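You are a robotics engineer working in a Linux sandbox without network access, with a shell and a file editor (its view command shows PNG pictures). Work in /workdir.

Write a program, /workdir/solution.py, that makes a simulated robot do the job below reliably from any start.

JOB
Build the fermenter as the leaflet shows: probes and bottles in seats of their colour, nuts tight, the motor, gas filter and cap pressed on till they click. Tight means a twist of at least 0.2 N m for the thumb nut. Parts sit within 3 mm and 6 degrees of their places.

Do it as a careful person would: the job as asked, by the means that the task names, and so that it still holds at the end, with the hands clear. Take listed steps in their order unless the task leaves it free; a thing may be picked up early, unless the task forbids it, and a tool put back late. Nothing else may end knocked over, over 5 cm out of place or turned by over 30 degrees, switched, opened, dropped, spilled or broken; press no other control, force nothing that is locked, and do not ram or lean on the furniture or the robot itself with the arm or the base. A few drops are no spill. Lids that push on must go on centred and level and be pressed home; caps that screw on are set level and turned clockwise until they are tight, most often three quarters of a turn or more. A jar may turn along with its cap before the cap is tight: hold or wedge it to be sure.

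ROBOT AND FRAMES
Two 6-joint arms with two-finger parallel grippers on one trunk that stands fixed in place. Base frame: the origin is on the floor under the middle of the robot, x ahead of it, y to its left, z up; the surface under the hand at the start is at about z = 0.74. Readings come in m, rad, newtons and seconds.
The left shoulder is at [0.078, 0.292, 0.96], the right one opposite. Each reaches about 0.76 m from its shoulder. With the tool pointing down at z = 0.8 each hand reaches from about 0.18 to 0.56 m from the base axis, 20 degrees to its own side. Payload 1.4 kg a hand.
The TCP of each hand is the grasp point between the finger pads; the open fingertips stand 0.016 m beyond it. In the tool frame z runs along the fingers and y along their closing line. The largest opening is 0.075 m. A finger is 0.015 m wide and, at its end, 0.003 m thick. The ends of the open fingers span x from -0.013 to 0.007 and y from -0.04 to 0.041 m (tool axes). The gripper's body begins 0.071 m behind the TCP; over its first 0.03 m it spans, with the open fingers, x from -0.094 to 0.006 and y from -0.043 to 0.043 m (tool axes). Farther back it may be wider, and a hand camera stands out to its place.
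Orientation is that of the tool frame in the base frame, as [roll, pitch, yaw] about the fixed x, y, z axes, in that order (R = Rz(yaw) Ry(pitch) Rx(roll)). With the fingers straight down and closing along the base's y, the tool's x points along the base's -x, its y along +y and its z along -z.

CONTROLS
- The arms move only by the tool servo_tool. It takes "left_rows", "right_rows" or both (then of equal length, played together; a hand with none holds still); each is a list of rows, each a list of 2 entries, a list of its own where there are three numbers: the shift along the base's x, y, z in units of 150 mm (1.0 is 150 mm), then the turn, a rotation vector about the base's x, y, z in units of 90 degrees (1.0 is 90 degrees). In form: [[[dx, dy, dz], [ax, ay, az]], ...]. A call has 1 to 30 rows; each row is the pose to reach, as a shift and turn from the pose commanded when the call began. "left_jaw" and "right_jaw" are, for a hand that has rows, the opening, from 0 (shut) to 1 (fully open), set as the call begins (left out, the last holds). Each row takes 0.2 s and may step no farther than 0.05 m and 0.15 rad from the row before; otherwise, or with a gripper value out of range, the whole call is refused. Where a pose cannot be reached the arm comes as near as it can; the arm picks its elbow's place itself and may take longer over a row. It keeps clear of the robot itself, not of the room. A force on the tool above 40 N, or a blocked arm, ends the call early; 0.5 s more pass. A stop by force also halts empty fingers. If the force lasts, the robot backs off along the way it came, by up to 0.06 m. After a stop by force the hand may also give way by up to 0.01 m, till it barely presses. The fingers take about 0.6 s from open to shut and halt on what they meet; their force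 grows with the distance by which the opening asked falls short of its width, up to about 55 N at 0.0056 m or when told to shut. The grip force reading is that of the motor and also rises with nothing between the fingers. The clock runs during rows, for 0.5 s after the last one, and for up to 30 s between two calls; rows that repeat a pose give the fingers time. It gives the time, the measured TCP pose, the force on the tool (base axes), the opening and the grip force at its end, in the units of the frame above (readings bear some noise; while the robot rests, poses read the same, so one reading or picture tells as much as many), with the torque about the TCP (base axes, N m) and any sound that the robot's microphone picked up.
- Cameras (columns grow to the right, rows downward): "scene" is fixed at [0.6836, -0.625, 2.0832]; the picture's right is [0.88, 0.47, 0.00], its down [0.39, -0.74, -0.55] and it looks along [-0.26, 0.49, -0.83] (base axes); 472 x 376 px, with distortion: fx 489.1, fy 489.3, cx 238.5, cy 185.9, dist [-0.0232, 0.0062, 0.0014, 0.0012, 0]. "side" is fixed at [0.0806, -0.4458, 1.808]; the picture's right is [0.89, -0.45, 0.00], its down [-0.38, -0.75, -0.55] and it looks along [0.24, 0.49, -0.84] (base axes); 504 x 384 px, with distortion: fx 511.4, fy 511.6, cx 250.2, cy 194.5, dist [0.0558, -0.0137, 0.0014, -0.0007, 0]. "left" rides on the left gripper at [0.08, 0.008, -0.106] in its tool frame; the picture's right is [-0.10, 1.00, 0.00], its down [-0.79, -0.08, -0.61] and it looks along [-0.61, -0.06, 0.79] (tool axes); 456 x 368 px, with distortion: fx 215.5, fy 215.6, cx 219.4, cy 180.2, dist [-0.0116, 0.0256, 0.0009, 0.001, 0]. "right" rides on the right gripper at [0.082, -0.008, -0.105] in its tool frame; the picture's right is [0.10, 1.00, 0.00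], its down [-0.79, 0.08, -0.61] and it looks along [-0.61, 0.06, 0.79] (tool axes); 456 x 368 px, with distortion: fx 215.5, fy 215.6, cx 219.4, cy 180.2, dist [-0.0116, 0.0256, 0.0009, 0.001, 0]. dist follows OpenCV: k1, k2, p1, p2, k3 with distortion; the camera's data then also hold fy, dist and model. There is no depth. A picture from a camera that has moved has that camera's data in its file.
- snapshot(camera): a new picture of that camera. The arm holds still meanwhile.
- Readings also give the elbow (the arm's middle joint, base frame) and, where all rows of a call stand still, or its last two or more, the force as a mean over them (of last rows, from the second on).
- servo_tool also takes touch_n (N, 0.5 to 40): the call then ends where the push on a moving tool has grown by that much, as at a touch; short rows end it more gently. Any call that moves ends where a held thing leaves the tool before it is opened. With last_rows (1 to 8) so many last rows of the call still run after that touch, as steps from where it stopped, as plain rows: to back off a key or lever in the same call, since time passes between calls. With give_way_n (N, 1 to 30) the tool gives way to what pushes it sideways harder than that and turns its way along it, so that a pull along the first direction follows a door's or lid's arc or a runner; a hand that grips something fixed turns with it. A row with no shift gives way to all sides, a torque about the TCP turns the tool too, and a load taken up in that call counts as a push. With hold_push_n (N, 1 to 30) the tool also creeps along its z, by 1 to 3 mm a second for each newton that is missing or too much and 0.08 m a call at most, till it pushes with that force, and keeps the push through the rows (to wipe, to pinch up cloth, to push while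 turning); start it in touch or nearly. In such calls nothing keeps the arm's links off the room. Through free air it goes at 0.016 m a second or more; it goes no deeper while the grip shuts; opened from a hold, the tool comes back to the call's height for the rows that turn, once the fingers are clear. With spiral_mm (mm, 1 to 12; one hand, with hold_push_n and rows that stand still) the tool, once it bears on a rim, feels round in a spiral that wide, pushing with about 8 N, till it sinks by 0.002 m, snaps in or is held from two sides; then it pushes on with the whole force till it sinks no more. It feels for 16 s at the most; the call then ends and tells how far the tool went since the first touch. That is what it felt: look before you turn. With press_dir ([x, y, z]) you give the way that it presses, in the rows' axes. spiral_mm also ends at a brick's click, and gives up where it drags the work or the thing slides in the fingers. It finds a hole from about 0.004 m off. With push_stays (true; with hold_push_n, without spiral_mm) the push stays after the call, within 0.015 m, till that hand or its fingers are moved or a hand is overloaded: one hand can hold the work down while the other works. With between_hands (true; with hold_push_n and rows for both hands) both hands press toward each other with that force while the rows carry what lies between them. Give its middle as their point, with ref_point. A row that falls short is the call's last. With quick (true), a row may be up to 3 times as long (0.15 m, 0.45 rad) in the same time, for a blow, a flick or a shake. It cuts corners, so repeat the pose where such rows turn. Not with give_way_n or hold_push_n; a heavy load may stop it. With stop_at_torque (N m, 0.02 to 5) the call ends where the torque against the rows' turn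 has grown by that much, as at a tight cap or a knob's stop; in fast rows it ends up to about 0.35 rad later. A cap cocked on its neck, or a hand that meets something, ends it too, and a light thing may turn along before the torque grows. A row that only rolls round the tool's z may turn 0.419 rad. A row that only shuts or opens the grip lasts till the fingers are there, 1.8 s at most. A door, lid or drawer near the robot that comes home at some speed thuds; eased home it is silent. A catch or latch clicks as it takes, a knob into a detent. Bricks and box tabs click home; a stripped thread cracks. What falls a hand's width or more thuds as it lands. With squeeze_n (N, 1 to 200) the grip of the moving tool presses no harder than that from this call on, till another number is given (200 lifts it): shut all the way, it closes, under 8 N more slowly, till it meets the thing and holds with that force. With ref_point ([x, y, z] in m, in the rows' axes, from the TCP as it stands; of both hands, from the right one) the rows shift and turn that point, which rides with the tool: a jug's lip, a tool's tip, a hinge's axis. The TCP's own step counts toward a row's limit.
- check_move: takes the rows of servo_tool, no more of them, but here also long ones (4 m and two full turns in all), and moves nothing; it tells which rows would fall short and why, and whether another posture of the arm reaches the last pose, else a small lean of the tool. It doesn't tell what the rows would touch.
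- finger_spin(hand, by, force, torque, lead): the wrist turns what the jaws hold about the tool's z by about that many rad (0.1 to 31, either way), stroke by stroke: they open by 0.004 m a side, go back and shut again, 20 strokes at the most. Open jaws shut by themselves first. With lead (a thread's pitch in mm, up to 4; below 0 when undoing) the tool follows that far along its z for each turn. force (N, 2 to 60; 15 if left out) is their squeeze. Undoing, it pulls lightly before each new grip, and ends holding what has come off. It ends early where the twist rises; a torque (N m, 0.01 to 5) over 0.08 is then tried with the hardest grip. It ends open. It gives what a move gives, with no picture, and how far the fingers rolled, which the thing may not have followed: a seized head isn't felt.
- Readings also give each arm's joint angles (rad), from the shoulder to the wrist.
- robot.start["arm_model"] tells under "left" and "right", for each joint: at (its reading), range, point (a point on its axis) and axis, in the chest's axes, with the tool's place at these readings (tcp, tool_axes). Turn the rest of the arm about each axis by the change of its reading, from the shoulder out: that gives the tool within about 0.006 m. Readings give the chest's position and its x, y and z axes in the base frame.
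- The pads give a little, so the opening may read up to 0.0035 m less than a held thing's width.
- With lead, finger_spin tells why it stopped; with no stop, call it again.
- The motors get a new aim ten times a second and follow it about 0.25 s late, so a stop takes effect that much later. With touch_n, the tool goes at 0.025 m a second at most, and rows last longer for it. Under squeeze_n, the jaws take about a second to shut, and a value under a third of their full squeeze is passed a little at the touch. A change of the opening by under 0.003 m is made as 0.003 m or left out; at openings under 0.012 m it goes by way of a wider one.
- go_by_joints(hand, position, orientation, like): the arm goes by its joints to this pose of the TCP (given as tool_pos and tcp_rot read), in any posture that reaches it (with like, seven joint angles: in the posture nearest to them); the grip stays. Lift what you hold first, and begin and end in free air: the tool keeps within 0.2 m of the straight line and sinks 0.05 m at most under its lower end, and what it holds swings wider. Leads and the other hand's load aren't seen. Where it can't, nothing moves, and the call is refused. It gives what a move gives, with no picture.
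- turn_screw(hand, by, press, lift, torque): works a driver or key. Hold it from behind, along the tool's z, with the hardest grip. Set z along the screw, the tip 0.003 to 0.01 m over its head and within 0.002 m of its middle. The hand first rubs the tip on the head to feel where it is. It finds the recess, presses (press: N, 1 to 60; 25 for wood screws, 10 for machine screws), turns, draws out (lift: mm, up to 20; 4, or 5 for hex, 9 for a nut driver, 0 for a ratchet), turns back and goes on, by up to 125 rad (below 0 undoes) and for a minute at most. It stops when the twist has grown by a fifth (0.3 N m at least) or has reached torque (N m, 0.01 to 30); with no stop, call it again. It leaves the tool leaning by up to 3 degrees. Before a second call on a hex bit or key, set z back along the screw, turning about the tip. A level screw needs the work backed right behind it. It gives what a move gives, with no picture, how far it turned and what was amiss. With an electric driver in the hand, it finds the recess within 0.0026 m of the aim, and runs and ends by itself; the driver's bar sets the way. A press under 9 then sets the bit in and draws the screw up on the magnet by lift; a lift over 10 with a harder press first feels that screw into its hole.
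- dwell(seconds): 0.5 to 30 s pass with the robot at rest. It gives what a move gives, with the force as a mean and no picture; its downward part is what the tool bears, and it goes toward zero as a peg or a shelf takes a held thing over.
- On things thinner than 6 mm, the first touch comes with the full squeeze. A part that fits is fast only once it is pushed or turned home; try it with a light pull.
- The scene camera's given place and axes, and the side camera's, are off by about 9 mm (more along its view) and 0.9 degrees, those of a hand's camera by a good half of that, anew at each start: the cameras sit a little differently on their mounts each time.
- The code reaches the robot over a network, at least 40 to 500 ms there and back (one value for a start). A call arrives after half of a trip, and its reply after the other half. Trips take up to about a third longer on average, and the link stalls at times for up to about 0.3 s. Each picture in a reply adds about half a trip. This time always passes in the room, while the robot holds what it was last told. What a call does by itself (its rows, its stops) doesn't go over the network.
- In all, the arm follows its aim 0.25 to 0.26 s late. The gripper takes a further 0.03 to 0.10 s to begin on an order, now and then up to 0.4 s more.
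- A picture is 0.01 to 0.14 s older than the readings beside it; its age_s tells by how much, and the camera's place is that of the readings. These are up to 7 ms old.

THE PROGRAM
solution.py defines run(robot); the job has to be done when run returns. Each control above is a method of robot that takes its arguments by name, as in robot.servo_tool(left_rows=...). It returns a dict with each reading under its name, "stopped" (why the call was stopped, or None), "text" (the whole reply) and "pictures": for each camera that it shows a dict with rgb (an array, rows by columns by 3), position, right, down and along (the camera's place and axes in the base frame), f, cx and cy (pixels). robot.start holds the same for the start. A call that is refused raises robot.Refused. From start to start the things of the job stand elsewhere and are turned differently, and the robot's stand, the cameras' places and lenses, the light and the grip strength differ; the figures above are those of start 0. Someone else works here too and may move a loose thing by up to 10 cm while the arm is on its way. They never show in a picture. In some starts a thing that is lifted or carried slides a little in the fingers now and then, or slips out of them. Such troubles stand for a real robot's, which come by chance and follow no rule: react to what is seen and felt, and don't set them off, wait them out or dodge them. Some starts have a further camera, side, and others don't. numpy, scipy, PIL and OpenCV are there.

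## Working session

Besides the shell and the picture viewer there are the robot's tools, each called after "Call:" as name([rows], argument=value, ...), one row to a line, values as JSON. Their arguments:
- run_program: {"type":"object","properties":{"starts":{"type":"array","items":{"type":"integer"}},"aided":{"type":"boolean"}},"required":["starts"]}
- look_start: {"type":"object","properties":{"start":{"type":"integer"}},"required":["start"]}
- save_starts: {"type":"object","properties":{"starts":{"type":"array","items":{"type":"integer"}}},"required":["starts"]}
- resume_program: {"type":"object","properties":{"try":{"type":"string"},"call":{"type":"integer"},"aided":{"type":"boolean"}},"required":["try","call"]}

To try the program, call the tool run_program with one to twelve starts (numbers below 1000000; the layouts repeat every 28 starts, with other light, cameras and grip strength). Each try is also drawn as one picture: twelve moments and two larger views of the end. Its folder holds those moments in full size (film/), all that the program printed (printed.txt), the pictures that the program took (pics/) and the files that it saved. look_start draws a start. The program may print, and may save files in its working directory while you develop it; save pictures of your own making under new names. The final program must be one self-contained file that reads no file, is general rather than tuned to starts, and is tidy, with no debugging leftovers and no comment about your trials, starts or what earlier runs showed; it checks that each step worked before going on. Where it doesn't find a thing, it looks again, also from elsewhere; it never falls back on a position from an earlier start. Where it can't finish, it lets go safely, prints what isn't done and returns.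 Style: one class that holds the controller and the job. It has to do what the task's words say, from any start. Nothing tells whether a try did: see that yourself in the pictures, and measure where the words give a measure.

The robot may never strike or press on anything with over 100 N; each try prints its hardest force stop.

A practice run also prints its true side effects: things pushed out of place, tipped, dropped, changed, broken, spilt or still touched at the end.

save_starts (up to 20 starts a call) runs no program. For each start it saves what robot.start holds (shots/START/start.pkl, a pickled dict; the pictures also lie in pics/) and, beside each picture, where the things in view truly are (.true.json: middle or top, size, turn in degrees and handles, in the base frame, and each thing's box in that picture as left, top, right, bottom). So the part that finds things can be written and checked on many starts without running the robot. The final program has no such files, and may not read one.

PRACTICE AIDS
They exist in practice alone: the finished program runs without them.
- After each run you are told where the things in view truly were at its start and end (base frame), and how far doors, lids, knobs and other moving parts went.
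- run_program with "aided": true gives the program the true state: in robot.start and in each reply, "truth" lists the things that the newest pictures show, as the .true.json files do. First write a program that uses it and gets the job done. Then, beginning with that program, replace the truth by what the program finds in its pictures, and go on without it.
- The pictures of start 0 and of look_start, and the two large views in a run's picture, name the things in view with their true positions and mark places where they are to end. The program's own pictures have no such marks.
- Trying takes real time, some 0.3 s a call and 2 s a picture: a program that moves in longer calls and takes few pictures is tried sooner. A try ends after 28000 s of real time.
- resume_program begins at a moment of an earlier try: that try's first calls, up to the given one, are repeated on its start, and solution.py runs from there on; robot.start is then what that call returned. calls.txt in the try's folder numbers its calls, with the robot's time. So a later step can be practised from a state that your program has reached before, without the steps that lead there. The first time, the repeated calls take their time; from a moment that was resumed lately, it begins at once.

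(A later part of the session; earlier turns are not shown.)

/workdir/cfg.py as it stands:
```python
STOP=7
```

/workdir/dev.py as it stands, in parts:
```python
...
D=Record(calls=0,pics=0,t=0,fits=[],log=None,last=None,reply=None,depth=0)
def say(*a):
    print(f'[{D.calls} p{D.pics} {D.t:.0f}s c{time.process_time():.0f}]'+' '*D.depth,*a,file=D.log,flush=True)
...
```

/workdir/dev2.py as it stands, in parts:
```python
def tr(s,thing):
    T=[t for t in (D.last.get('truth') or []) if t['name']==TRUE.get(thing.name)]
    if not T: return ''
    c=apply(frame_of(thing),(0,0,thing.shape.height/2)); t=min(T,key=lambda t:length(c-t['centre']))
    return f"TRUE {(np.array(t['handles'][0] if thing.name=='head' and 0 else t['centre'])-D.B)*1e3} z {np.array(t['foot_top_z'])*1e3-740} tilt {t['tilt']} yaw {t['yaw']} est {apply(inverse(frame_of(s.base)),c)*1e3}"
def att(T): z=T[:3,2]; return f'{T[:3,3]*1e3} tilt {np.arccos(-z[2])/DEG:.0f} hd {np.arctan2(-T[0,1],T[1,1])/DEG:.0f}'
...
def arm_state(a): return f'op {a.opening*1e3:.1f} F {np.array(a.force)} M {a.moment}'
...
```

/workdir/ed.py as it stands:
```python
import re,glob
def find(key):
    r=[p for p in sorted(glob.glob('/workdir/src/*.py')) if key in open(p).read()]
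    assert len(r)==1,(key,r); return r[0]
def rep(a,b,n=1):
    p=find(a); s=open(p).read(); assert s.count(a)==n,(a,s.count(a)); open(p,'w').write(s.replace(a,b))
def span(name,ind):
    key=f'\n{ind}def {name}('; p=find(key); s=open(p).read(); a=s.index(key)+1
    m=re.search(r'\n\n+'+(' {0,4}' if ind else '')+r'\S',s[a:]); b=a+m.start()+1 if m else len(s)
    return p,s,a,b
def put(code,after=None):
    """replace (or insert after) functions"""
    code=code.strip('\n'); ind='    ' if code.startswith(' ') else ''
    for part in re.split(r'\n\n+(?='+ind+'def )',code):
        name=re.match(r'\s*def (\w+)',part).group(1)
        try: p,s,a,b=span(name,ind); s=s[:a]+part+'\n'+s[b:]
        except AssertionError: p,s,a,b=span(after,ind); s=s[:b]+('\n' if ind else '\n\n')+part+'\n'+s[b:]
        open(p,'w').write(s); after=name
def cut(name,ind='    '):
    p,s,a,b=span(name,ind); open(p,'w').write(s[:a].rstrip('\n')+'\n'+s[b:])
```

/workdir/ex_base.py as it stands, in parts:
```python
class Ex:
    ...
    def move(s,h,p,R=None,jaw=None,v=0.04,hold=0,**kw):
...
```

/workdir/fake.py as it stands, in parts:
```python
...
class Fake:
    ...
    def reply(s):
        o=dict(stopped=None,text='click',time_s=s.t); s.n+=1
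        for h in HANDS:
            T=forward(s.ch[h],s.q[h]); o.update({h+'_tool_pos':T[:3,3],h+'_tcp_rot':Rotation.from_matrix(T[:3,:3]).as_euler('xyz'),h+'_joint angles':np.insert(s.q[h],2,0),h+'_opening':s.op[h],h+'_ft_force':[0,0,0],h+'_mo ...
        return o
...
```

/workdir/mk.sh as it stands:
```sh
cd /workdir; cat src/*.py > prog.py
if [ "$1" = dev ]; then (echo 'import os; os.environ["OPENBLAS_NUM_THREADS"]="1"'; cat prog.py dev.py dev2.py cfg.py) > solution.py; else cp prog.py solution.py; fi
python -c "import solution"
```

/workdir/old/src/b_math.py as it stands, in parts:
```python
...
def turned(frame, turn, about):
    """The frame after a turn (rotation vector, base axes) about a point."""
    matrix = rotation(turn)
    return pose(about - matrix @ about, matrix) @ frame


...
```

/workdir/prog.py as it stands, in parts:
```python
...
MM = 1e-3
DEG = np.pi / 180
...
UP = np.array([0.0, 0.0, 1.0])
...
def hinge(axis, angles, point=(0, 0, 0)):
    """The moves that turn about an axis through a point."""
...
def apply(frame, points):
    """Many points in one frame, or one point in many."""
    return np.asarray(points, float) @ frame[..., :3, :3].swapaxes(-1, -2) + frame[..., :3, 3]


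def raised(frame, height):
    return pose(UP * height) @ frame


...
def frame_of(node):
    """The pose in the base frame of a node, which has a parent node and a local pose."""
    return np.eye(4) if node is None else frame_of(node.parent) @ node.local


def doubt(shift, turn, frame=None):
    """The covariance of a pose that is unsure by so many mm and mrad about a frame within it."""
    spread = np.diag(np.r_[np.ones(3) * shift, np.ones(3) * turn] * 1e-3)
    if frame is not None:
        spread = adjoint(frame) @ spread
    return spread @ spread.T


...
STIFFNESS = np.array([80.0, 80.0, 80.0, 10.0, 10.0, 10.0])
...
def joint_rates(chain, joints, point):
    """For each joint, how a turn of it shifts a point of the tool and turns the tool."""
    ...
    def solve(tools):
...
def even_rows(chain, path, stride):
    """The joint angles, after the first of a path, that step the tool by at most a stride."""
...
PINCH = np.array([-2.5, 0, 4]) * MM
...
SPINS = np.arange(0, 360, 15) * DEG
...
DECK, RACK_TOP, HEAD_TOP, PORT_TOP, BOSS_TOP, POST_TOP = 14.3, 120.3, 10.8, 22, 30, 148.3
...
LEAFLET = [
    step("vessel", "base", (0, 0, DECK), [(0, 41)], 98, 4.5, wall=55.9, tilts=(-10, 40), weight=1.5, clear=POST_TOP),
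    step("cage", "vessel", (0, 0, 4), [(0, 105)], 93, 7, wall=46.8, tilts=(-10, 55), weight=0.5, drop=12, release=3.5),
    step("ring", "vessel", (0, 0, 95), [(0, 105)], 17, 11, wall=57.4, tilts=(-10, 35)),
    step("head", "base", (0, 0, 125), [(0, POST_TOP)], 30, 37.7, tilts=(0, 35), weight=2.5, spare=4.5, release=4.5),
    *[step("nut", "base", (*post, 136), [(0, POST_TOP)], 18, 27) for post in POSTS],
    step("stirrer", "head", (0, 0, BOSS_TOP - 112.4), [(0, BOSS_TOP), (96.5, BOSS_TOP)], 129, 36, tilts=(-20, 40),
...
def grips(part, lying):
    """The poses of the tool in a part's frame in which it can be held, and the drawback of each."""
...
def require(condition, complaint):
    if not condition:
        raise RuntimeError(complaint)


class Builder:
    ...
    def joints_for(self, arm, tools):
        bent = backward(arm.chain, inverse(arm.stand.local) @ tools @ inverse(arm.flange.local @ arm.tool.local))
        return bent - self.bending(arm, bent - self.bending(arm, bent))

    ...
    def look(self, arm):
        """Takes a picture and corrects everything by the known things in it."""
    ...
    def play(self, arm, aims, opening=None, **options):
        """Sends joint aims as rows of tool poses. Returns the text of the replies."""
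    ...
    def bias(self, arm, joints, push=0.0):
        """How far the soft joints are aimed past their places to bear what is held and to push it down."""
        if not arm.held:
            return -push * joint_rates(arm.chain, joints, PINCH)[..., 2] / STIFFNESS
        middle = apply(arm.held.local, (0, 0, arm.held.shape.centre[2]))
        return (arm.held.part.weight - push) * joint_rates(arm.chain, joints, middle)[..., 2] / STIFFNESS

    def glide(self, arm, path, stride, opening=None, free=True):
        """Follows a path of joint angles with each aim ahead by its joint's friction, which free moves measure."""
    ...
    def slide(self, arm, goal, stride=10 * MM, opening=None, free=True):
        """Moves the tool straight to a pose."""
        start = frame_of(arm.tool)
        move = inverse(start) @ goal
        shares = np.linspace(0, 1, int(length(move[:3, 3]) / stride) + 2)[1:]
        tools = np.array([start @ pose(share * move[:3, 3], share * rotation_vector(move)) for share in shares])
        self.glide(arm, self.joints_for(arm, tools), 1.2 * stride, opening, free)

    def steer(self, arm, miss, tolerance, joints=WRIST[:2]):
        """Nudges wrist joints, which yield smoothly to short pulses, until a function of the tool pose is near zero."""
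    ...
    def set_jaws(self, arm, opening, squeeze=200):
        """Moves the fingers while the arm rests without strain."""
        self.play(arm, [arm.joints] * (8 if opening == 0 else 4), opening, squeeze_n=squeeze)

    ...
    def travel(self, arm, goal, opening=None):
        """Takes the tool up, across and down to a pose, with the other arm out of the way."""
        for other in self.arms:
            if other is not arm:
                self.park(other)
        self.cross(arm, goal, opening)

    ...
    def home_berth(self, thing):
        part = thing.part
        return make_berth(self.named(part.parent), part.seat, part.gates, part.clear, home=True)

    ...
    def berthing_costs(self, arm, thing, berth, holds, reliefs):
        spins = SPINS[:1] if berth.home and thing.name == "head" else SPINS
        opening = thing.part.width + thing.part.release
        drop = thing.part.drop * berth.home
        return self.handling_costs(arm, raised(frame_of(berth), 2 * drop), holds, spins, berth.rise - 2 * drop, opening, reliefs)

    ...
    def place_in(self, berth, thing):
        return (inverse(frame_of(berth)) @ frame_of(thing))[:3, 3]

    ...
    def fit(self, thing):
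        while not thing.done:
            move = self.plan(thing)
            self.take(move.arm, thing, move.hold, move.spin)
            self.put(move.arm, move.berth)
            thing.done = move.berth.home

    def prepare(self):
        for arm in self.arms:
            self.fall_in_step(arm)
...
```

```bash
cd /workdir && sed -n '/left off/,$p' runs/015_start27/log.txt | cut -c1-260 | head -150
```

```text
[37 p14 104s c20] left off [  0.9   5.7   5.  -42.6  11.9 -46.1] stand [-8.4  8.6  1.8] [ -0.  -21.   -0.2] flange [1.  0.8 0.2][2.4 0.1 0.2] lag [ 4.9 19.2 10.4 14.9 17.8 16.3  6.1 12.1 22.9 11.8 18.7 14.3]
[37 p14 104s c20] right off [ 2.9 -1.8 -5.8 12.  17.8 -0.9] stand [ 2.1 12.3  0.6] [-1.4 -3.8  0.5] flange [ 0.5  0.  -0.9][ 2.5 -0.1  0. ] lag [ 3.3 14.5  9.3 13.4 13.2 10.8  5.5 16.3 12.7 14.  12.5 12.4]
[37 p14 104s c20] base [331.5 162.2 740. ][ 0.   0.  -0.3] rack [ 103.8 -246.8    0. ] leaflet [241.5 -89.8   0. ][ 0.   0.  95.7]
[37 p14 104s c20] ==== STEP 0 vessel
[37 p14 104s c20] plan left cost 0.3 [456.5 441.1 841.6] tilt 10 hd 15 home
[38 p14 111s c20]  cross l [456.5 441.1 887.6] tilt 10 hd 15 err [1.  0.8 1.2]
[39 p15 111s c20] look l base:0.92/12/2.2 vessel:0.79/144/1.7 cage:0.80/231/3.8
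[40 p15 114s c20]  slide err [-1.6  1.7 -0.4] op 22.0 F [-1.2 -0.6 -0.1] M [0.0, -0.05, -0.02]
[43 p15 118s c21]  steer [-1.6  1.7] -> [-0.4 -0.3] 3
[44 p15 120s c21]  jaws (0,) op 6.0 F [0.5 0.  0.1] M [0.15, 0.0, 0.03] 33.7
[45 p15 122s c21]  slide err [ -3.1  -0.3 -13.2] op 6.0 F [ 3.3  1.6 -5.4] M [0.19, 0.14, 0.01]
[46 p16 122s c21] look l base:0.78/22/2.2 vessel:0.73/110/4.1 cage:0.84/197/1.1
[46 p16 122s c21]  hold moved [-0.6  1.   0. ][ -3.2   1.8 -42.5] TRUE [140.2 224.7  79. ] z [ 23. 135.] tilt 2 yaw 170.0 est [140.2 225.   79.5]
[47 p16 127s c21]  cross l [ 341.5  216.4 1003.3] tilt 10 hd -17 err [-1.7  1.2 -6.2]
[48 p17 127s c21] look l base:0.44/379/0.7 rack:0.42/127/0.9 vessel:0.75/96/0.1 stirre:0.48/27/0.3 yellow:0.56/15/0.5
[48 p17 127s c21]  hold moved [ 0.  -0.   0.1][-0.3 -0.2 -0.4] TRUE [ -2.7   0.7 206. ] z [152. 261.] tilt 2 yaw 137.0 est [ -3.2   2.6 207.6]
[49 p17 132s c21]  slide err [-2.5  1.5 -4. ] op 6.0 F [ 0.8 -1.3 -4.2] M [0.23, -0.02, 0.01]
[50 p17 133s c21]  slide err [-2.8  1.8 -5.6] op 6.0 F [ 1.  -0.9 -3.4] M [0.21, -0.02, -0.02]
[58 p17 144s c21]  steer [-6.  4.] -> [0.6 0.4] 8
[59 p18 144s c22] look l base:0.46/479/0.3 rack:0.67/119/0.9 vessel:0.76/94/0.1 nut:0.87/11/0.1 stirre:0.59/24/0.3 green :0.58/38/0.6 blue p:0.64/15/0.2 yellow:0.69/32/0.6 filter:0.44/29/2.3 acid b:0.74/6/0.6
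[59 p18 144s c22]  hold moved [-0.  0. -0.][-0.9  0.1 -0. ] TRUE [ 2.3 -1.3 94. ] z [ 40. 147.] tilt 1 yaw 137.0 est [ 1.6 -0.4 94.5]
[67 p18 155s c22]  steer [1.  0.3] -> [-0.5  0.4] 8
[68 p18 157s c22]  dip in berth [-2.2  1.1 17.9] axis [ 24.3 -14.9] gates [26.7] dq [-0.2 31.9 -0.9 -9.8  2.9 -0. ] op 6.0 F [ 0.7 -0.7 -2.5] M [0.18, -0.03, 0.03]
[69 p18 159s c22]  slide err [ 1.2 -1.   1.2] op 6.0 F [ 2.  -0.7  1. ] M [0.11, -0.11, 0.01]
[71 p18 162s c22]  press (4,) False in berth [ 0.8 -0.2  1. ] axis [ 4.1 -6. ] op 6.0 F [-0.6 -0.1  1.2] M [0.04, -0.19, -0.03]
[72 p18 163s c22]  jaws (0.0115,) op 11.0 F [-0.2  0.1  0.5] M [-0.01, -0.01, 0.02] 0.1
[73 p18 166s c22]  slide err [ 1.  -0.3  0.5] op 11.0 F [ 1.  -0.3  1. ] M [-0.03, -0.02, -0.02]
[74 p19 166s c22] look l base:0.53/477/0.2 rack:0.82/117/0.3 vessel:0.77/109/0.7 nut:0.82/15/0.1 stirre:0.63/33/0.2 green :0.53/36/0.2 blue p:0.63/15/0.1 yellow:0.70/30/0.2 filter:0.40/17/0.4 acid b:0.46/9/0.3
[74 p19 166s c22]  LET GO vessel True in berth [ 0.8 -0.9  1.4] axis [-0.9  0.5] TRUE [ 1.3 -1.3 67. ] z [ 15. 120.] tilt 0 yaw 137.0 est [ 0.7 -0.9 68.2]
[74 p19 166s c22] ==== STEP 1 cage
[74 p19 166s c22] plan left cost 0.3 [413.2 654.2 836.5] tilt 15 hd 90 home
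[75 p19 172s c22]  cross l [413.2 654.2 870.1] tilt 15 hd 90 err [-0.3  1.3  5.1]
[76 p20 172s c23] look l cage:0.77/302/1.8 head:0.77/123/4.0
[77 p20 175s c23]  slide err [-1.   2.1  1.7] op 25.0 F [-1.5 -1.1  0.2] M [-0.01, -0.01, 0.0]
[79 p20 178s c23]  steer [-1.   2.2] -> [-0.6 -0.2] 2
[80 p20 180s c23]  jaws (0,) op 4.2 F [-0.3 -0.5 -0.2] M [0.04, 0.0, -0.01] 34.6
[81 p20 182s c23]  slide err [ -2.9  -2.4 -10.3] op 4.2 F [ 2.4  2.5 -0.8] M [-0.01, 0.06, 0.0]
[82 p21 182s c23] look l cage:0.76/266/3.0 head:0.74/163/1.7
[82 p21 182s c23]  hold moved [-0.7 -0.5  0.7][-31.3  -9.1 -41.4] TRUE [123.3 493.7  72. ] z [ 26. 118.] tilt 2 yaw 75.0 est [124.1 494.9  71.9]
[84 p21 191s c23]  cross l [352.  204.6 973.3] tilt 14 hd -33 err [-1.1  1.8 -0.9]
[85 p22 191s c24] look l base:0.54/319/0.3 rack:0.74/121/0.1 vessel:0.58/61/0.1 cage:0.58/152/0.9 stirre:0.50/34/0.1 green :0.65/19/0.1 yellow:0.69/17/0.1
[85 p22 191s c24]  hold moved [0.1 0.2 0.1][-2.1 -0.9  3.6] TRUE [  0.3   0.7 176. ] z [131. 221.] tilt 1 yaw -47.0 est [ -0.5   0.9 177.4]
[86 p22 193s c24]  slide err [1.  0.  1.4] op 4.2 F [ 0.3 -0.4 -0.4] M [0.0, -0.01, -0.04]
[88 p22 196s c24]  steer [-0.9  0.9] -> [-0.5  0.1] 2
[89 p23 196s c24] look l base:0.53/316/0.6 rack:0.75/120/0.3 vessel:0.63/67/0.3 cage:0.61/150/0.6 stirre:0.52/31/0.2 green :0.69/19/0.2 yellow:0.78/18/0.2
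[89 p23 196s c24]  hold moved [0.  0.1 0. ][-0.7 -1.   1.5] TRUE [  3.3  -1.3 170. ] z [125. 215.] tilt 1 yaw -48.0 est [  2.3  -0.8 171. ]
[95 p23 204s c24]  steer [-0.2  1. ] -> [0.1 0.1] 6
[96 p23 206s c24]  dip in berth [-3.1  0.3 92.4] axis [44.5 -0.3] gates [101.] dq [ 0.  53.2 -2.1  3.6  2.1 -0. ] op 4.2 F [-1.4  0.4 -0.1] M [0.02, 0.01, -0.01]
[97 p23 210s c24]  slide err [-1.  -0.1 -0.2] op 4.2 F [ 0.6 -0.8 -0.2] M [0.02, -0.01, 0.04]
[98 p23 211s c24]  jaws (0.0105,) op 10.4 F [-0.7  0.3 -0.3] M [-0.03, 0.0, 0.03] 0.0
[99 p23 213s c24]  slide err [ 0.5 -0.9  0.4] op 10.4 F [0.8 0.  0. ] M [0.0, -0.02, 0.01]
[100 p24 213s c25] look l base:0.52/439/0.9 rack:0.83/103/0.1 vessel:0.77/109/2.8 cage:0.43/115/1.1 stirre:0.48/14/0.1 green :0.65/24/0.2 yellow:0.56/17/0.1 acid b:0.74/47/0.1
[100 p24 213s c25]  LET GO cage True in berth [-2.1  0.   1.2] axis [ 8.7 22. ] TRUE [-0.7  3.7 64. ] z [ 20. 108.] tilt 0 yaw -49.0 est [-1.7  3.2 64.8]
[100 p24 213s c25] ==== STEP 2 ring
[100 p24 213s c25] plan left cost 3.0 [310.9 367.9 760.5] tilt 10 hd 30 home
[101 p24 219s c25]  cross l [310.9 367.9 798.5] tilt 10 hd 30 err [-1.5 -1.8 -1.2]
[102 p25 219s c25] look l base:0.65/159/0.8 ring:0.72/164/1.1 head:0.90/40/0.9
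[103 p25 222s c25]  slide err [ 1.   0.6 -0.4] op 29.2 F [-1.1  1.2  0.1] M [0.01, -0.01, 0.03]
[104 p25 223s c25]  steer [1.  0.6] -> [0.4 0.5] 1
[105 p25 226s c25]  jaws (0,) op 10.6 F [ 0.1 -0.9 -0.5] M [-0.02, 0.03, -0.03] 37.4
[106 p25 228s c25]  slide err [3.2 1.2 1.2] op 10.6 F [ 0.6 -0.8 -0.2] M [-0.02, -0.02, -0.01]
[107 p26 228s c25] look l base:0.65/153/0.7 ring:0.73/141/3.3 head:0.89/37/0.8
[107 p26 228s c25]  hold moved [-0.4 -0.2  0.3][ 2.4 -4.4 31.1] TRUE [-40.8 257.6  49. ] z [41. 57.] tilt 0 yaw -107.0 est [-41.3 258.4  49. ]
[108 p26 234s c25]  cross l [288.6 125.9 900.5] tilt 10 hd -43 err [ 0.5 -0.1 -0.2]
[109 p27 234s c26] look l base:0.47/374/0.3 rack:0.81/20/0.1 vessel:0.64/84/0.1 cage:0.43/93/0.3 ring:0.67/141/3.5 nut:0.79/18/0.2 nut:0.70/25/0.6 nut:0.79/21/0.6 filter:0.57/16/1.6 acid b:0.78/42/0.3
[109 p27 234s c26]  hold moved [ 0.2 -0.1 -0.1][-41.1  10.8   5.1] TRUE [  0.3   2.7 149. ] z [138. 160.] tilt 2 yaw -180.0 est [ -0.5   3.  149.6]
[110 p27 236s c26]  slide err [-0.5 -1.9  0.4] op 10.6 F [-0.5  0.1 -0.2] M [-0.04, 0.02, 0.0]
[112 p27 239s c26]  steer [-1.1 -1.3] -> [-0.3 -0.2] 2
[113 p28 239s c26] look l base:0.47/343/0.7 rack:0.80/12/0.1 vessel:0.49/69/0.4 cage:0.41/101/0.1 ring:0.68/143/0.0 nut:0.81/18/0.1 nut:0.71/25/0.3 nut:0.74/20/0.1 filter:0.56/18/0.2 acid b:0.74/42/0.1
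[113 p28 239s c26]  hold moved [ 0. -0. -0.][-0.2  0.3 -0.1] TRUE [  1.3   0.7 134. ] z [126. 142.] tilt 0 yaw 179.0 est [  0.9   0.8 134.5]
[121 p28 250s c26]  steer [-0.1  0.3] -> [-0.   0.9] 8
[122 p28 252s c26]  dip in berth [-1.3  1.   3.8] axis [ 28.1 -22.3] gates [10.] dq [-1.3 43.6 -1.4 -2.8 -0.4 -2.6] op 10.6 F [-1.1 -0.3 -0.1] M [-0.03, 0.03, -0.03]
[123 p28 254s c26]  slide err [ 0.2 -0.6 -1.2] op 10.6 F [-0.4 -0.2 -1.2] M [0.0, -0.01, -0.02]
[125 p28 257s c26]  press (4,) False in berth [ 0.4 -0.8 -2.3] axis [ 2.  -0.4] op 10.6 F [-1.   0.   1.1] M [-0.06, -0.08, -0.02]
[126 p28 258s c26]  jaws (0.018,) op 17.6 F [-0.1 -0.5  0.5] M [-0.02, -0.01, 0.06] 0.1
[127 p28 260s c26]  slide err [ 1.3 -1.3  0.6] op 17.6 F [ 1.1 -0.7  0.7] M [0.02, 0.0, 0.02]
[128 p29 260s c27] look l base:0.49/368/0.5 rack:0.73/35/0.1 vessel:0.79/23/0.2 cage:0.35/114/0.2 ring:0.67/168/0.3 nut:0.81/18/0.1 nut:0.75/20/0.1 nut:0.75/20/0.0 filter:0.54/17/0.1 acid b:0.76/41/0.1
[128 p29 260s c27]  LET GO ring True in berth [ 0.1 -0.8 -2.2] axis [ 3.  -0.7] TRUE [  0.3   0.7 116. ] z [108. 124.] tilt 0 yaw 179.0 est [ -0.4   1.2 116.7]
[128 p29 260s c27] ==== STEP 3 head
[128 p29 260s c27] plan left cost 0.1 [259.5 620.8 773.5] tilt 5 hd 158 home
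[130 p29 271s c27]  cross l [259.5 620.8 812.5] tilt 5 hd 158 err [-0.2  1.  -1.5]
[131 p30 271s c27] look l head:0.84/256/1.6
[132 p30 273s c27]  slide err [-0.2  2.9  2.4] op 42.6 F [-0.7 -0.3  0.9] M [0.01, 0.0, 0.03]
[133 p31 273s c27] look l head:0.79/265/2.0
[134 p31 275s c27]  steer [1.2 1.9] -> [0.4 0.1] 1
[135 p31 277s c27]  slide err [ 0.3 -0.5  1.7] op 42.6 F [-1.3 -2.1  0.1] M [-0.01, -0.02, -0.01]
[135 p31 277s c27]  steer [ 0.3 -0.5] -> [ 0.3 -0.5] 0
[136 p31 279s c27]  jaws (0,) op 37.6 F [-0.3  0.6 -1. ] M [-0.17, 0.11, -0.03] 33.9
[137 p31 281s c27]  slide err [-1.3 -0.7 -4.7] op 37.6 F [ 0.5  1.3 -3.8] M [0.0, -0.04, 0.03]
[138 p32 281s c27] look l head:0.76/265/0.3
[138 p32 281s c27]  hold moved [ 0.2 -0.1  0.1][-4.4 -2.5 -2.4] TRUE [-87.8 453.6  50. ] z [33. 66.] tilt 1 yaw 105.0 est [-75.8 458.8  49.9]
[140 p32 292s c28]  cross l [328.9 164.  937.9] tilt 5 hd -36 err [-0.4 -0.8 -2. ]
[141 p33 292s c28] look l base:0.63/172/0.9 rack:0.84/65/0.2 ring:0.59/18/0.3 head:0.78/249/0.1 nut:0.85/13/0.2 acid b:0.76/45/0.2
[141 p33 292s c28]  hold moved [ 0. -0. -0.][-0.8 -0.8 -1.1] TRUE [ 13.2  -2.3 175. ] z [159. 191.] tilt 0 yaw -89.0 est [ -0.3  -1.3 174.8]
[142 p33 294s c28]  slide err [ 0.7 -0.9  0.4] op 37.6 F [ 0.3 -0.4 -4.3] M [0.01, 0.04, 0.0]
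[147 p33 301s c28]  steer [-0.4 -0.3 -0.5] -> [-0.3  0.4 -0. ] 5
[148 p34 301s c28] look l base:0.61/179/0.9 rack:0.81/65/0.5 cage:0.01/3/0.0 ring:0.68/17/0.1 head:0.76/252/0.0 nut:0.82/15/0.0 acid b:0.78/45/0.2
[148 p34 301s c28]  hold moved [ 0. -0.  0.][-0.2 -0.2 -0.3] TRUE [ 15.2  -0.3 169. ] z [153. 184.] tilt 0 yaw -90.0 est [  1.    0.6 168.4]
[156 p34 312s c28]  steer [-0.   1.2  0.2] -> [-0.7  0.2  0.3] 8
[157 p34 314s c28]  dip in berth [-1.   0.6 15.9] axis [ 31.6 -17.4] gates [23.3] dq [ 1.1 41.4 -1.4 -4.9  1.3 -1. ] op 37.6 F [-0.9  0.8 -2.2] M [0.0, 0.05, 0.0]
[158 p34 316s c28]  slide err [-0.3  0.6 -1.4] op 37.6 F [ 0.7 -0.2 -2.5] M [0.14, 0.05, 0.03]
[160 p34 319s c29]  press (4,) False in berth [-0.4  0.7 -1.7] axis [10.8 -6.9] op 37.6 F [-0.9 -1.2  0.8] M [0.14, -0.02, 0.01]
[161 p34 320s c29]  jaws (0.0422,) op 42.4 F [-0.4 -0.6  0.1] M [-0.02, 0.0, -0.02] 0.2
[162 p34 323s c29]  slide err [ 0.8 -0.9  0.1] op 42.4 F [ 0.9 -0.4  0.9] M [0.01, 0.01, 0.02]
[163 p35 323s c29] look l base:0.66/208/0.6 rack:0.84/80/0.2 ring:0.01/4/0.0 head:0.80/224/0.4 nut:0.85/18/0.2 stirre:0.55/8/0.0 acid b:0.78/44/0.1
[163 p35 323s c29]  LET GO head True in berth [-0.7  0.7 -1.2] axis [ 0.8 -1.6] TRUE [ 13.2  -0.3 139. ] z [124. 154.] tilt 0 yaw -90.0 est [ -0.7   0.7 138.8]
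[163 p35 323s c29] ==== STEP 4 nut
[163 p35 323s c29] plan left cost 2.2 [336.5 -33.5 761.3] tilt 10 hd -120 home
[164 p35 329s c29]  cross l [336.5 -33.5 801.3] tilt 10 hd -120 err [0.4 2.2 1. ]
[165 p36 329s c29] look l base:0.64/116/1.2 rack:0.84/156/0.7 nut:0.66/41/0.4 green :0.83/10/0.3 black :0.30/8/3.9 blue p:0.88/6/0.4 acid b:0.68/46/0.2
[166 p36 332s c30]  slide err [ 1.6 -1.7  2.3] op 45.6 F [0.1 0.2 0.1] M [-0.01, -0.01, -0.03]
[168 p36 335s c30]  steer [ 1.6 -1.8] -> [ 0.2 -0.4] 2
[169 p36 337s c30]  jaws (0,) op 26.8 F [ 0.5  0.6 -0.3] M [0.03, -0.01, 0.05] 37.0
[170 p36 339s c30]  slide err [-0.3 -0.6 -3.4] op 26.8 F [ 1.7 -2.5 -1. ] M [0.02, -0.03, -0.02]
[171 p37 339s c30] look l base:0.65/112/2.8 rack:0.84/154/0.6 nut:0.73/42/0.9 nut:0.82/10/0.2 green :0.86/8/0.2 black :0.35/5/3.8 blue p:0.90/5/0.3 acid b:0.38/35/0.1
[171 p37 339s c30]  hold moved [-0.7  0.1 -0.2][-7.2 -4.1  1.3] TRUE [   4.3 -198.3   46. ] z [36. 55.] tilt 0 yaw 143.0 est [   4.6 -198.5   46. ]
[173 p37 347s c30]  cross l [405.9 163.  928.7] tilt 10 hd -15 err [-0.5 -1.9 -3.3]
[174 p38 347s c30] look l base:0.65/104/0.4 rack:0.81/118/0.3 head:0.81/157/0.3 nut:0.63/42/0.1 stirre:0.63/57/0.1 green :0.89/15/0.1 blue p:0.87/6/0.1 yellow:0.92/26/0.2 filter:0.65/11/1.2 acid b:0.74/6/0.5
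[174 p38 347s c30]  hold moved [ 0.  -0.1  0. ][-5.2 -3.6  0.9] TRUE [ 77.2  -2.3 171. ] z [161. 181.] tilt 1 yaw -112.0 est [ 77.6  -1.7 171.1]
[175 p38 349s c30]  slide err [-0.7  0.  -1.4] op 26.8 F [ 0.7  0.2 -0.9] M [-0.02, 0.02, 0.02]
[176 p38 350s c30]  steer [-1.4  0.3] -> [-0.4 -0.1] 1
[177 p39 350s c30] look l base:0.70/97/0.6 rack:0.79/113/0.4 head:0.80/162/0.2 nut:0.65/42/0.1 stirre:0.66/59/0.1 green :0.90/12/0.1 blue p:0.90/6/0.0 yellow:0.90/27/0.1 filter:0.49/5/0.1
[177 p39 350s c30]  hold moved [ 0.1 -0.  -0.1][-4.6 -1.5  0.8] TRUE [ 78.2  -1.3 162. ] z [152. 171.] tilt 1 yaw -112.0 est [ 78.   -0.4 161.5]
[185 p39 361s c31]  steer [-0.5 -0.1] -> [0.2 0.1] 8
[186 p39 363s c31]  dip in berth [-0.5  0.4  5.2] axis [ 22.5 -10.7] gates [12.3] dq [ 0.1 27.5  1.7 -5.5  2.1 -0.4] op 26.8 F [-2.   1.2  0. ] M [0.09, -0.18, 0.0]
[187 p39 365s c31]  slide err [0.1 0.4 5.3] op 26.8 F [ 0.2 -0.9  3.9] M [0.2, 0.01, -0.01]
[189 p39 368s c31]  press (4,) False in berth [0.4 0.4 5.4] axis [-3.5 -2. ] op 26.8 F [-0.4 -0.1  2.4] M [0.0, 0.0, 0.01]
[189 p39 368s c31] Traceback (most recent call last):
  File "solution.py", line 1545, in run
    s=Builder(Spy(robot)); s.build()
                           ~~~~~~~^^
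  File "solution.py", line 1475, in build
    self.assemble()
    ~~~~~~~~~~~~~^^
  File "solution.py", line 1471, in assemble
    self.fit(thing)
    ~~~~~~~~^^^^^^^
  File "solution.py", line 1509, in <lambda>
    if old: setattr(Builder,name,lambda s,*a,**k:g(old,s,*a,**k))
                                                 ~^^^^^^^^^^^^^^
  File "solution.py", line 1567, in _
    return old(s,thing)
  File "solution.py", line 1454, in fit
    self.put(move.arm, move.berth)
    ~~~~~~~~^^^^^^^^^^^^^^^^^^^^^^
  File "solution.py", line 1509, in <lambda>
    if old: setattr(Builder,name,lambda s,*a,**k:g(old,s,*a,**k))
                                                 ~^^^^^^^^^^^^^^
  File "solution.py", line 1584, in _
    def _(old,s,arm,berth,*a): D.berth=berth; return old(s,arm,berth,*a)
```

```bash
cd /workdir && sed -n '/left off/,$p' runs/015_start3/log.txt | cut -c1-260 | head -22
```

```text
[51 p20 129s c30] left off [  5.9   9.2  -0.6 -21.9  10.7 -12.1] stand [-1.7  8.7  1. ] [ -0.4 -18.3  -1. ] flange [-0.6  0.2 -0.2][ 0.3 -0.5 -0.2] lag [ 2.5 19.9 10.2 12.2 13.9 10.1  5.8 14.3 19.6  9.3 13.4 11.8]
[51 p20 129s c30] right off [ -5.3   0.4  -0.8  37.4 -24.3  30. ] stand [10.3  6.7 -1.2] [-1.7 -9.7 -0.9] flange [-0.3  0.2 -0.2][1.8 1.5 0.4] lag [ 0.5 20.5  9.3 16.6 11.7 12.7  6.9 19.8 20.8 14.5 15.2 17.6]
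[51 p20 129s c30] base [384.   58.9 740. ][ 0.   0.  -1.6] rack [ 100.1 -248.5    0. ] leaflet [226.2 -27.2   0. ][  0.    0.  184.7]
[51 p20 129s c30] ==== STEP 0 vessel
[51 p20 129s c30] plan left cost 0.5 [437.4 373.7 841.3] tilt 15 hd 15 home
[53 p20 138s c30]  cross r [ 220. -560. 1040.] tilt 17 hd -57 err [-0.1 -0.3  0.8]
[54 p20 141s c30]  cross l [437.4 373.7 887.3] tilt 15 hd 15 err [-3.   0.1 -0.8]
[55 p21 141s c30] look l base:0.54/33/3.0 vessel:0.77/140/0.4 cage:0.74/73/0.9 head:0.89/87/0.8
[56 p21 144s c30]  slide err [ 0.8 -0.6  0.2] op 22.6 F [-0.1 -0.7  0.7] M [0.0, 0.01, 0.01]
[57 p21 145s c30]  steer [ 0.8 -0.6] -> [ 0.5 -0.5] 1
[58 p21 147s c30]  jaws (0,) op 5.6 F [-0.3 -0.1  0.1] M [0.16, 0.02, 0.0] 32.4
[59 p21 149s c30]  slide err [-4.2  0.6 -8.7] op 5.6 F [ 2.   0.5 -2.9] M [0.19, 0.11, 0.02]
[60 p22 149s c30] look l base:0.57/16/1.9 vessel:0.75/106/2.2 cage:0.13/8/0.0 head:0.81/120/2.1
[60 p22 149s c30]  hold moved [-0.2  0.8  0.1][ -1.    0.3 -19. ] TRUE [ 65.3 264.7  83. ] z [ 28. 137.] tilt 2 yaw -92.0 est [ 65.1 264.1  83.2]
[61 p22 152s c31] REPLY [('stopped', 'stopped in row 6 (left hand): the held thing left the tool; the commanded pose is now the measured one'), ('stopped in row 6 (left hand)', 'the held thing left the tool; the commanded pose is now the measured one')]
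[61 p22 152s c31] Traceback (most recent call last):
  File "solution.py", line 1545, in run
    s=Builder(Spy(robot)); s.build()
                           ~~~~~~~^^
  File "solution.py", line 1475, in build
    self.assemble()
    ~~~~~~~~~~~~~^^
```

```bash
cd /workdir
cat > t.py <<'E'
from ed import *
rep('98, 4.5, wall=55.9, tilts=(-10, 40), weight=1.5','98, 6, wall=55.5, tilts=(-10, 40), weight=3.6')
rep('(0, 0, 4), [(0, 105)], 93, 7, wall=46.8, tilts=(-10, 55), weight=0.5, drop=12, release=3.5','(0, 0, 5), [(0, 105)], 93, 5.5, wall=46.8, tilts=(-10, 55), weight=0.6, drop=12, release=3.5')
rep('(0, 0, 95), [(0, 105)]','(0, 0, 93), [(0, 105)]')
rep('(0, 0, 125), [(0, POST_TOP)], 30, 37.7, tilts=(0, 35), weight=2.5','(0, 0, 123.8), [(0, POST_TOP)], 30, 37.7, tilts=(0, 35), weight=3.3')
rep('(*post, 136)','(*post, 141.4)')
put('''
    def plan_stroke(self, nut):
        """The arm, the hold and a long clockwise run of spins by which a nut can be turned."""
        holds, drawbacks = grips(nut.part, False)
        reliefs, strokes, counts = self.reliefs(nut), [], np.arange(1, 13)
        for arm in self.arms:
            for hold, drawback, costs in zip(holds, drawbacks,
                                             self.berthing_costs(arm, nut, self.home_berth(nut), holds, reliefs)):
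                for first, spin in enumerate(SPINS):
                    cost = np.maximum.accumulate(np.roll(costs, -first))[counts] + drawback / 2 + 60 / counts + arm.parked
                    strokes.append(Record(cost=cost.min(), arm=arm, hold=hold,
                                          spins=spin + SPINS[counts[cost.argmin()]::-1]))
        best = min(strokes, key=lambda stroke: stroke.cost)
        require(np.isfinite(best.cost), "no arm can turn it")
        return best

    def tighten(self, nut):
        stroke, berth = self.plan_stroke(nut), self.home_berth(nut)
        arm, opening = stroke.arm, nut.part.width + 12 * MM
        say('stroke',arm.name,stroke.cost,att(stroke.hold),stroke.spins/DEG)

        def tools():
            return raised(frame_of(berth), self.place_in(berth, nut)[2]) @ hinge(UP, stroke.spins) @ stroke.hold

        self.travel(arm, raised(tools()[0], 30 * MM), opening)
        self.look(arm)
        self.slide(arm, tools()[0], 7 * MM)
        for count in range(NST):
            self.steer(arm, lambda tool: apply(tool - tools()[0], PINCH)[:2], 1.5 * MM)
            self.set_jaws(arm, 0, 12)
            path = self.joints_for(arm, tools())
            rows = even_rows(arm.chain, path, 45 * MM)
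            ways = np.clip(np.diff([path[0], *rows], axis=0) / 0.0008, -1, 1)
            aims = rows + self.bias(arm, rows, 2) + ways * np.where(ways > 0, *arm.lag)
            self.play(arm, [*aims, aims[-1], aims[-1]])
            say('turned', (path[-1]-arm.joints)*1e3, arm_state(arm), D.reply[arm.name+'_finger_force'])
            if abs(arm.moment[2]) > 0.15 and count>0 or count==NST-1:
                self.play(arm, [arm.joints]*2)
                self.set_jaws(arm, 0, 50)
                q=arm.joints; R=joint_rates(arm.chain,q,PINCH); way=np.linalg.solve(R.T,(0,0,0,0,0,-1))
                for a in np.arange(0.015,0.26,0.015):
                    self.play(arm,[q+way*a]*4)
                    say('twist',f'{a*1e3:.0f}',(R.T@(arm.joints-q))*1e3,f'{np.linalg.solve(R,STIFFNESS*(arm.aim-arm.joints))[5]:.2f}',arm_state(arm))
                self.look(arm); say(tr(self,nut))
                self.set_jaws(arm, opening)
                break
            self.set_jaws(arm, opening)
            self.covariance[nut.slot, nut.slot] += doubt((0.3, 0.3, 1.5), (10, 10, 0))
            self.look(arm); say(tr(self,nut))
            self.glide(arm, self.joints_for(arm, tools()[::-1]), 45 * MM, free=False)
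        self.slide(arm, raised(frame_of(arm.tool), 35 * MM), free=False)
''',after='let_go')
rep('''            thing.done = move.berth.home
''','''            thing.done = move.berth.home
        if thing.name == "nut":
            self.tighten(thing)
''')
E
python t.py; printf 'STOP=5\nNST=14\n' > cfg.py; ./mk.sh dev; echo /workdir/runs/015_start27/state4.pkl > resume.txt; sed -n '160,166p' runs/015_start27/calls.txt | cut -c1-200
```

```text
160 318.8 s servo_tool
161 320.5 s servo_tool
162 322.6 s servo_tool
163 322.9 s snapshot
164 329.0 s servo_tool
165 329.2 s snapshot
166 332.1 s servo_tool
```

Call:
resume_program(try="015_start27", call=163, aided=true)

```text
start 27: the program ran to its end; ended at 681 s after 159 calls; force stops 0; side effects: none; picture: runs/016_start27/film.png
truly, at the start (base frame, m): culture vessel middle [0.474, 0.375, 0.792], turned 167.0 degrees; baffle cage middle [0.458, 0.646, 0.784], turned 73.0 degrees; sealing ring middle [0.285, 0.407, 0.748], turned -105.0 degrees; fermenter head middle [0.244, 0.606, 0.755], turned 104.0 degrees; stirrer middle [0.499, -0.052, 0.812], turned -142.0 degrees; blue acidity probe middle [0.431, -0.188, 0.83], turned -90.0 degrees; yellow temperature probe middle [0.431, -0.098, 0.83], turned -90.0 degrees; black sampling tube middle [0.431, -0.278, 0.823], turned -90.0 degrees; green gas tube middle [0.431, -0.143, 0.827], turned -90.0 degrees; red condenser middle [0.431, -0.233, 0.886], turned -90.0 degrees; acid bottle middle [0.3, -0.106, 0.778], turned -97.0 degrees; alkali bottle middle [0.226, -0.327, 0.778], turned 76.0 degrees; inoculum vial middle [0.323, -0.277, 0.772], turned -83.0 degrees; thumb nut middle [0.334, -0.048, 0.749], turned 143.0 degrees; thumb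 nut middle [0.176, 0.092, 0.749], turned -102.0 degrees; thumb nut middle [0.235, -0.091, 0.749], turned 170.0 degrees
truly, at the end (base frame, m): culture vessel middle [0.331, 0.152, 0.807], turned 134.0 degrees; baffle cage middle [0.329, 0.154, 0.804], turned -49.0 degrees; sealing ring middle [0.331, 0.151, 0.862], turned 179.0 degrees; fermenter head middle [0.346, 0.15, 0.883], turned -90.0 degrees; stirrer middle [0.499, -0.052, 0.812], turned -142.0 degrees; blue acidity probe middle [0.431, -0.188, 0.83], turned -90.0 degrees; yellow temperature probe middle [0.431, -0.098, 0.83], turned -90.0 degrees; black sampling tube middle [0.431, -0.278, 0.823], turned -90.0 degrees; green gas tube middle [0.431, -0.143, 0.827], turned -90.0 degrees; red condenser middle [0.431, -0.233, 0.886], turned -90.0 degrees; acid bottle middle [0.3, -0.106, 0.778], turned -97.0 degrees; alkali bottle middle [0.226, -0.327, 0.778], turned 76.0 degrees; inoculum vial middle [0.323, -0.277, 0.772], turned -83.0 degrees; thumb nut middle [0.409, 0.15, 0.882], turned -91.0 degrees; thumb nut middle [0.176, 0.092, 0.749], turned -102.0 degrees; thumb nut middle [0.235, -0.091, 0.749], turned 170.0 degrees
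```

```bash
cd /workdir && sed -n '/LET GO/,$p' runs/016_start27/log.txt | grep -v 'look l\|jaws' | cut -c1-200 | head -90
```

```text
[188 p40 366s c3]  LET GO nut True in berth [-0.1  0.6  0. ] axis [1.1 0. ] TRUE [ 78.2  -0.3 151. ] z [141. 160.] tilt 0 yaw -112.0 est [ 77.8   0.6 150.9]
[188 p40 366s c3] stroke left 6.064023058017082 [-2.8  0.  21.8] tilt 5 hd -0 [435. 420. 405. 390. 375. 360. 345. 330. 315. 300. 285. 270. 255.]
[189 p40 372s c3]  cross l [408.6 159.3 933.2] tilt 5 hd 75 err [-0.1 -1.2 -1.6]
[191 p41 374s c3]  slide err [ 0.5 -0.1  0.5] op 38.8 F [-0.8 -1.5 -1.1] M [0.0, 0.0, 0.01]
[191 p41 374s c3]  steer [ 0.5 -0.1] -> [ 0.5 -0.1] 0
[194 p41 384s c3] turned [ 1.1 -1.3  1.4 -1.1  9.6  1.1] op 27.2 F [ 1.8 -0.3  1.5] M [-0.05, -0.15, 0.06] 14.9
[196 p42 385s c3] TRUE [ 78.2  -0.3 150. ] z [141. 160.] tilt 0 yaw 68.0 est [ 78.1   0.7 150.6]
[199 p42 394s c3]  steer [-1.9  0.4] -> [-0.5  0.3] 1
[202 p42 404s c4] turned [ -0.4 -11.4   0.7   1.4  12.1   3.1] op 27.2 F [ 4.7 -1.8  1.3] M [0.08, 0.01, -0.01] 14.8
[204 p43 405s c4] TRUE [ 78.2  -0.3 150. ] z [140. 159.] tilt 0 yaw -112.0 est [ 78.4   1.  150.2]
[207 p43 414s c4]  steer [-2.7 -0.2] -> [-0.2 -0.6] 1
[210 p43 423s c4] turned [ -0.9 -10.9   4.3  -3.2   6.5  -1.3] op 27.2 F [ 2.  -0.5  1.9] M [-0.04, -0.18, 0.06] 14.7
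[212 p44 425s c4] TRUE [ 78.2  -0.3 149. ] z [140. 159.] tilt 0 yaw 68.0 est [ 78.4   1.1 149.6]
[216 p44 436s c4]  steer [-2.9 -0.4] -> [-0.3 -0.5] 2
[219 p44 445s c4] turned [ -0.5 -10.3   3.5  -1.9   8.9   2.1] op 27.2 F [ 3.3 -1.3  2.6] M [-0.02, -0.13, 0.04] 14.8
[221 p45 446s c5] TRUE [ 78.2  -0.3 148. ] z [139. 158.] tilt 0 yaw -112.0 est [ 78.5   1.1 149.1]
[224 p45 456s c5]  steer [-2.3 -0.8] -> [-0.9 -0.5] 1
[227 p45 465s c5] turned [-0.3 -8.7  0.9 -0.   6.9 -3.6] op 27.2 F [ 2.7 -1.4  1.8] M [-0.03, -0.14, 0.06] 14.6
[229 p46 466s c5] TRUE [ 78.2  -0.3 148. ] z [138. 157.] tilt 0 yaw 68.0 est [ 78.5   1.2 148.7]
[233 p46 477s c5]  steer [-2.3 -0.7] -> [ 0.2 -0.6] 2
[236 p46 486s c5] turned [-1.1 -8.  -1.2  2.7 10.8  2.2] op 27.2 F [ 2.9 -0.8  1.3] M [0.09, -0.13, 0.05] 14.0
[238 p47 488s c5] TRUE [ 78.2  -0.3 147. ] z [138. 157.] tilt 0 yaw -112.0 est [ 78.5   1.2 148.1]
[241 p47 497s c5]  steer [-2.6 -1.1] -> [-0.8 -0.3] 1
[244 p47 507s c5] turned [ -2.7 -11.6   2.5  -1.6   7.   -0.3] op 27.2 F [ 1.8 -0.8  2. ] M [-0.01, -0.13, 0.02] 14.3
[246 p48 508s c6] TRUE [ 78.2  -0.3 147. ] z [137. 156.] tilt 0 yaw 68.0 est [ 78.4   1.2 147.3]
[250 p48 519s c6]  steer [-2.3 -0.7] -> [ 0.5 -0.7] 2
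[253 p48 528s c6] turned [ 0.  -7.9 -1.2  2.5 10.8  1.6] op 27.2 F [ 2.8 -1.4  1.8] M [0.02, -0.11, 0.04] 15.8
[255 p49 530s c6] TRUE [ 78.2  -0.3 146. ] z [136. 155.] tilt 0 yaw -112.0 est [ 78.5   1.2 146.8]
[258 p49 539s c6]  steer [-2.8 -0.3] -> [-0.3 -0.2] 1
[261 p49 548s c6] turned [-1.1 -6.9 -2.4  2.9 11.8  2.9] op 27.2 F [ 4.1 -1.7  1.4] M [0.07, 0.07, 0.04] 14.5
[263 p50 550s c7] TRUE [ 78.2  -0.3 145. ] z [136. 155.] tilt 0 yaw 68.0 est [ 78.5   1.3 146.1]
[266 p50 559s c7]  steer [-2.3  0.4] -> [-0.3 -0.1] 1
[269 p50 568s c7] turned [-1.2 -6.4 -2.5  5.2 13.7 -5. ] op 27.2 F [ 2.3 -0.6  0.9] M [-0.04, -0.12, 0.04] 14.4
[271 p51 570s c7] TRUE [ 78.2  -0.3 145. ] z [135. 154.] tilt 0 yaw -112.0 est [ 78.5   1.5 145.6]
[274 p51 579s c7]  steer [-1.8 -0.1] -> [-0.7 -0.2] 1
[277 p51 588s c7] turned [  0.1 -11.7   3.6  -1.2  11.9  -3.2] op 27.2 F [ 3.6 -0.5  1.4] M [-0.02, -0.15, 0.03] 13.7
[279 p52 590s c7] TRUE [ 78.2  -0.3 144. ] z [135. 154.] tilt 0 yaw 69.0 est [ 78.5   1.6 145. ]
[282 p52 599s c7]  steer [-2.5 -1.3] -> [-0.8 -0.1] 1
[285 p52 608s c8] turned [-0.4 -9.5  1.5 -0.4  8.6 -2.7] op 27.2 F [ 2.1 -1.3  2. ] M [0.01, -0.14, 0.04] 14.3
[287 p53 610s c8] TRUE [ 78.2  -0.3 143. ] z [134. 153.] tilt 0 yaw -111.0 est [ 78.5   1.7 144.5]
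[289 p53 618s c8]  steer [-1.1 -0.6] -> [-1.1 -0.6] 0
[292 p53 627s c8] turned [ -1.4 -11.6   3.7  -1.4   8.7  -6.8] op 27.2 F [ 2.7 -1.4  1.3] M [0.03, -0.1, 0.13] 14.5
[294 p54 628s c8] TRUE [ 78.2  -0.3 143. ] z [133. 152.] tilt 0 yaw 71.0 est [ 78.5   1.6 143.5]
[297 p54 638s c8]  steer [-2.   0.1] -> [ 1.  -0.7] 1
[300 p54 647s c8] turned [  1.1 -11.9   3.6  -0.4  11.2 -14.2] op 27.2 F [ 3.2 -1.3  1.4] M [0.01, -0.04, 0.17] 15.1
[303 p54 652s c9] twist 15 [ 0.1  0.1  0.   0.  -0.  -2. ] -0.13 op 26.8 F [-0.5  0.  -0.6] M [-0.05, -0.07, 0.05]
[304 p54 654s c9] twist 30 [ 0.1  0.   0.   0.  -0.  -8. ] -0.22 op 26.8 F [-0.1 -0.7  1.1] M [-0.06, -0.15, 0.13]
[305 p54 655s c9] twist 45 [  0.   -0.1   0.    0.4   1.9 -20.2] -0.27 op 26.8 F [-1.3 -0.6  0.7] M [-0.1, -0.26, 0.13]
[306 p54 657s c9] twist 60 [  0.   -0.1   0.    0.3   0.9 -30.1] -0.31 op 26.8 F [-0.6  0.2 -0.1] M [-0.05, -0.29, 0.12]
[307 p54 658s c9] twist 75 [ -0.   -0.    0.   -1.1   3.3 -51.3] -0.25 op 26.8 F [-1.7  0.3  0.4] M [-0.09, -0.33, 0.12]
[308 p54 660s c9] twist 90 [  0.    0.    0.   -0.7   4.2 -62.5] -0.30 op 26.8 F [-0.8  0.3  0.5] M [-0.1, -0.32, 0.1]
[309 p54 661s c9] twist 105 [ -0.1  -0.    0.   -0.9   3.2 -74.3] -0.32 op 26.8 F [-1.1 -0.1  0.5] M [-0.15, -0.29, 0.14]
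[310 p54 663s c9] twist 120 [ -0.1  -0.    0.   -1.1   5.3 -93.6] -0.29 op 26.8 F [-0.6  1.5  0.1] M [-0.13, -0.38, 0.14]
[311 p54 664s c9] twist 135 [  -0.2   -0.     0.    -1.9    5.5 -101.6] -0.36 op 26.8 F [-1.6  0.5 -0.1] M [-0.12, -0.37, 0.12]
[312 p54 666s c9] twist 150 [   0.    -0.     0.    -1.7    5.4 -115.6] -0.38 op 26.8 F [-0.4  0.7  0.6] M [-0.19, -0.28, 0.12]
[313 p54 668s c9] twist 165 [  -0.1    0.2    0.    -0.8    7.2 -131.8] -0.37 op 26.8 F [-0.8  0.8 -0.1] M [-0.19, -0.33, 0.17]
[314 p54 669s c9] twist 180 [   0.1    0.2    0.    -0.9    6.1 -144.7] -0.39 op 26.8 F [-0.1  0.8  0.4] M [-0.19, -0.34, 0.15]
[315 p54 671s c9] twist 195 [   0.1    0.3    0.     0.6    6.6 -156.8] -0.43 op 26.8 F [-0.6  0.2  1. ] M [-0.22, -0.33, 0.12]
[316 p54 672s c9] twist 210 [   0.1    0.6    0.1   -0.5    8.  -173.9] -0.41 op 26.8 F [-0.5  1.3 -0.1] M [-0.25, -0.36, 0.14]
[317 p54 674s c9] twist 225 [   0.     0.6    0.2   -1.2    8.2 -185. ] -0.44 op 26.8 F [0.2 0.4 1.6] M [-0.23, -0.25, 0.18]
[318 p54 675s c9] twist 240 [   0.1    0.8    0.1   -1.9    7.4 -205.9] -0.36 op 26.8 F [ 1.6 -0.7  3.6] M [-0.05, -0.04, 0.16]
[319 p54 677s c9] twist 255 [   0.1    0.9    0.1   -1.7    7.2 -215.9] -0.41 op 26.8 F [1.1 0.4 1.1] M [-0.26, -0.29, 0.1]
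[320 p55 677s c9] TRUE [ 78.2  -0.3 142. ] z [133. 152.] tilt 0 yaw -91.0 est [ 78.6   1.4 143.3]
[322 p55 681s c9]  slide err [ 0.9 -1.  -1.8] op 38.8 F [ 2.1 -0.8  1.3] M [0.03, 0.0, 0.01]
[322 p55 681s c9] ==== STEP 5 nut
[322 p55 681s c9] END mem 122
```

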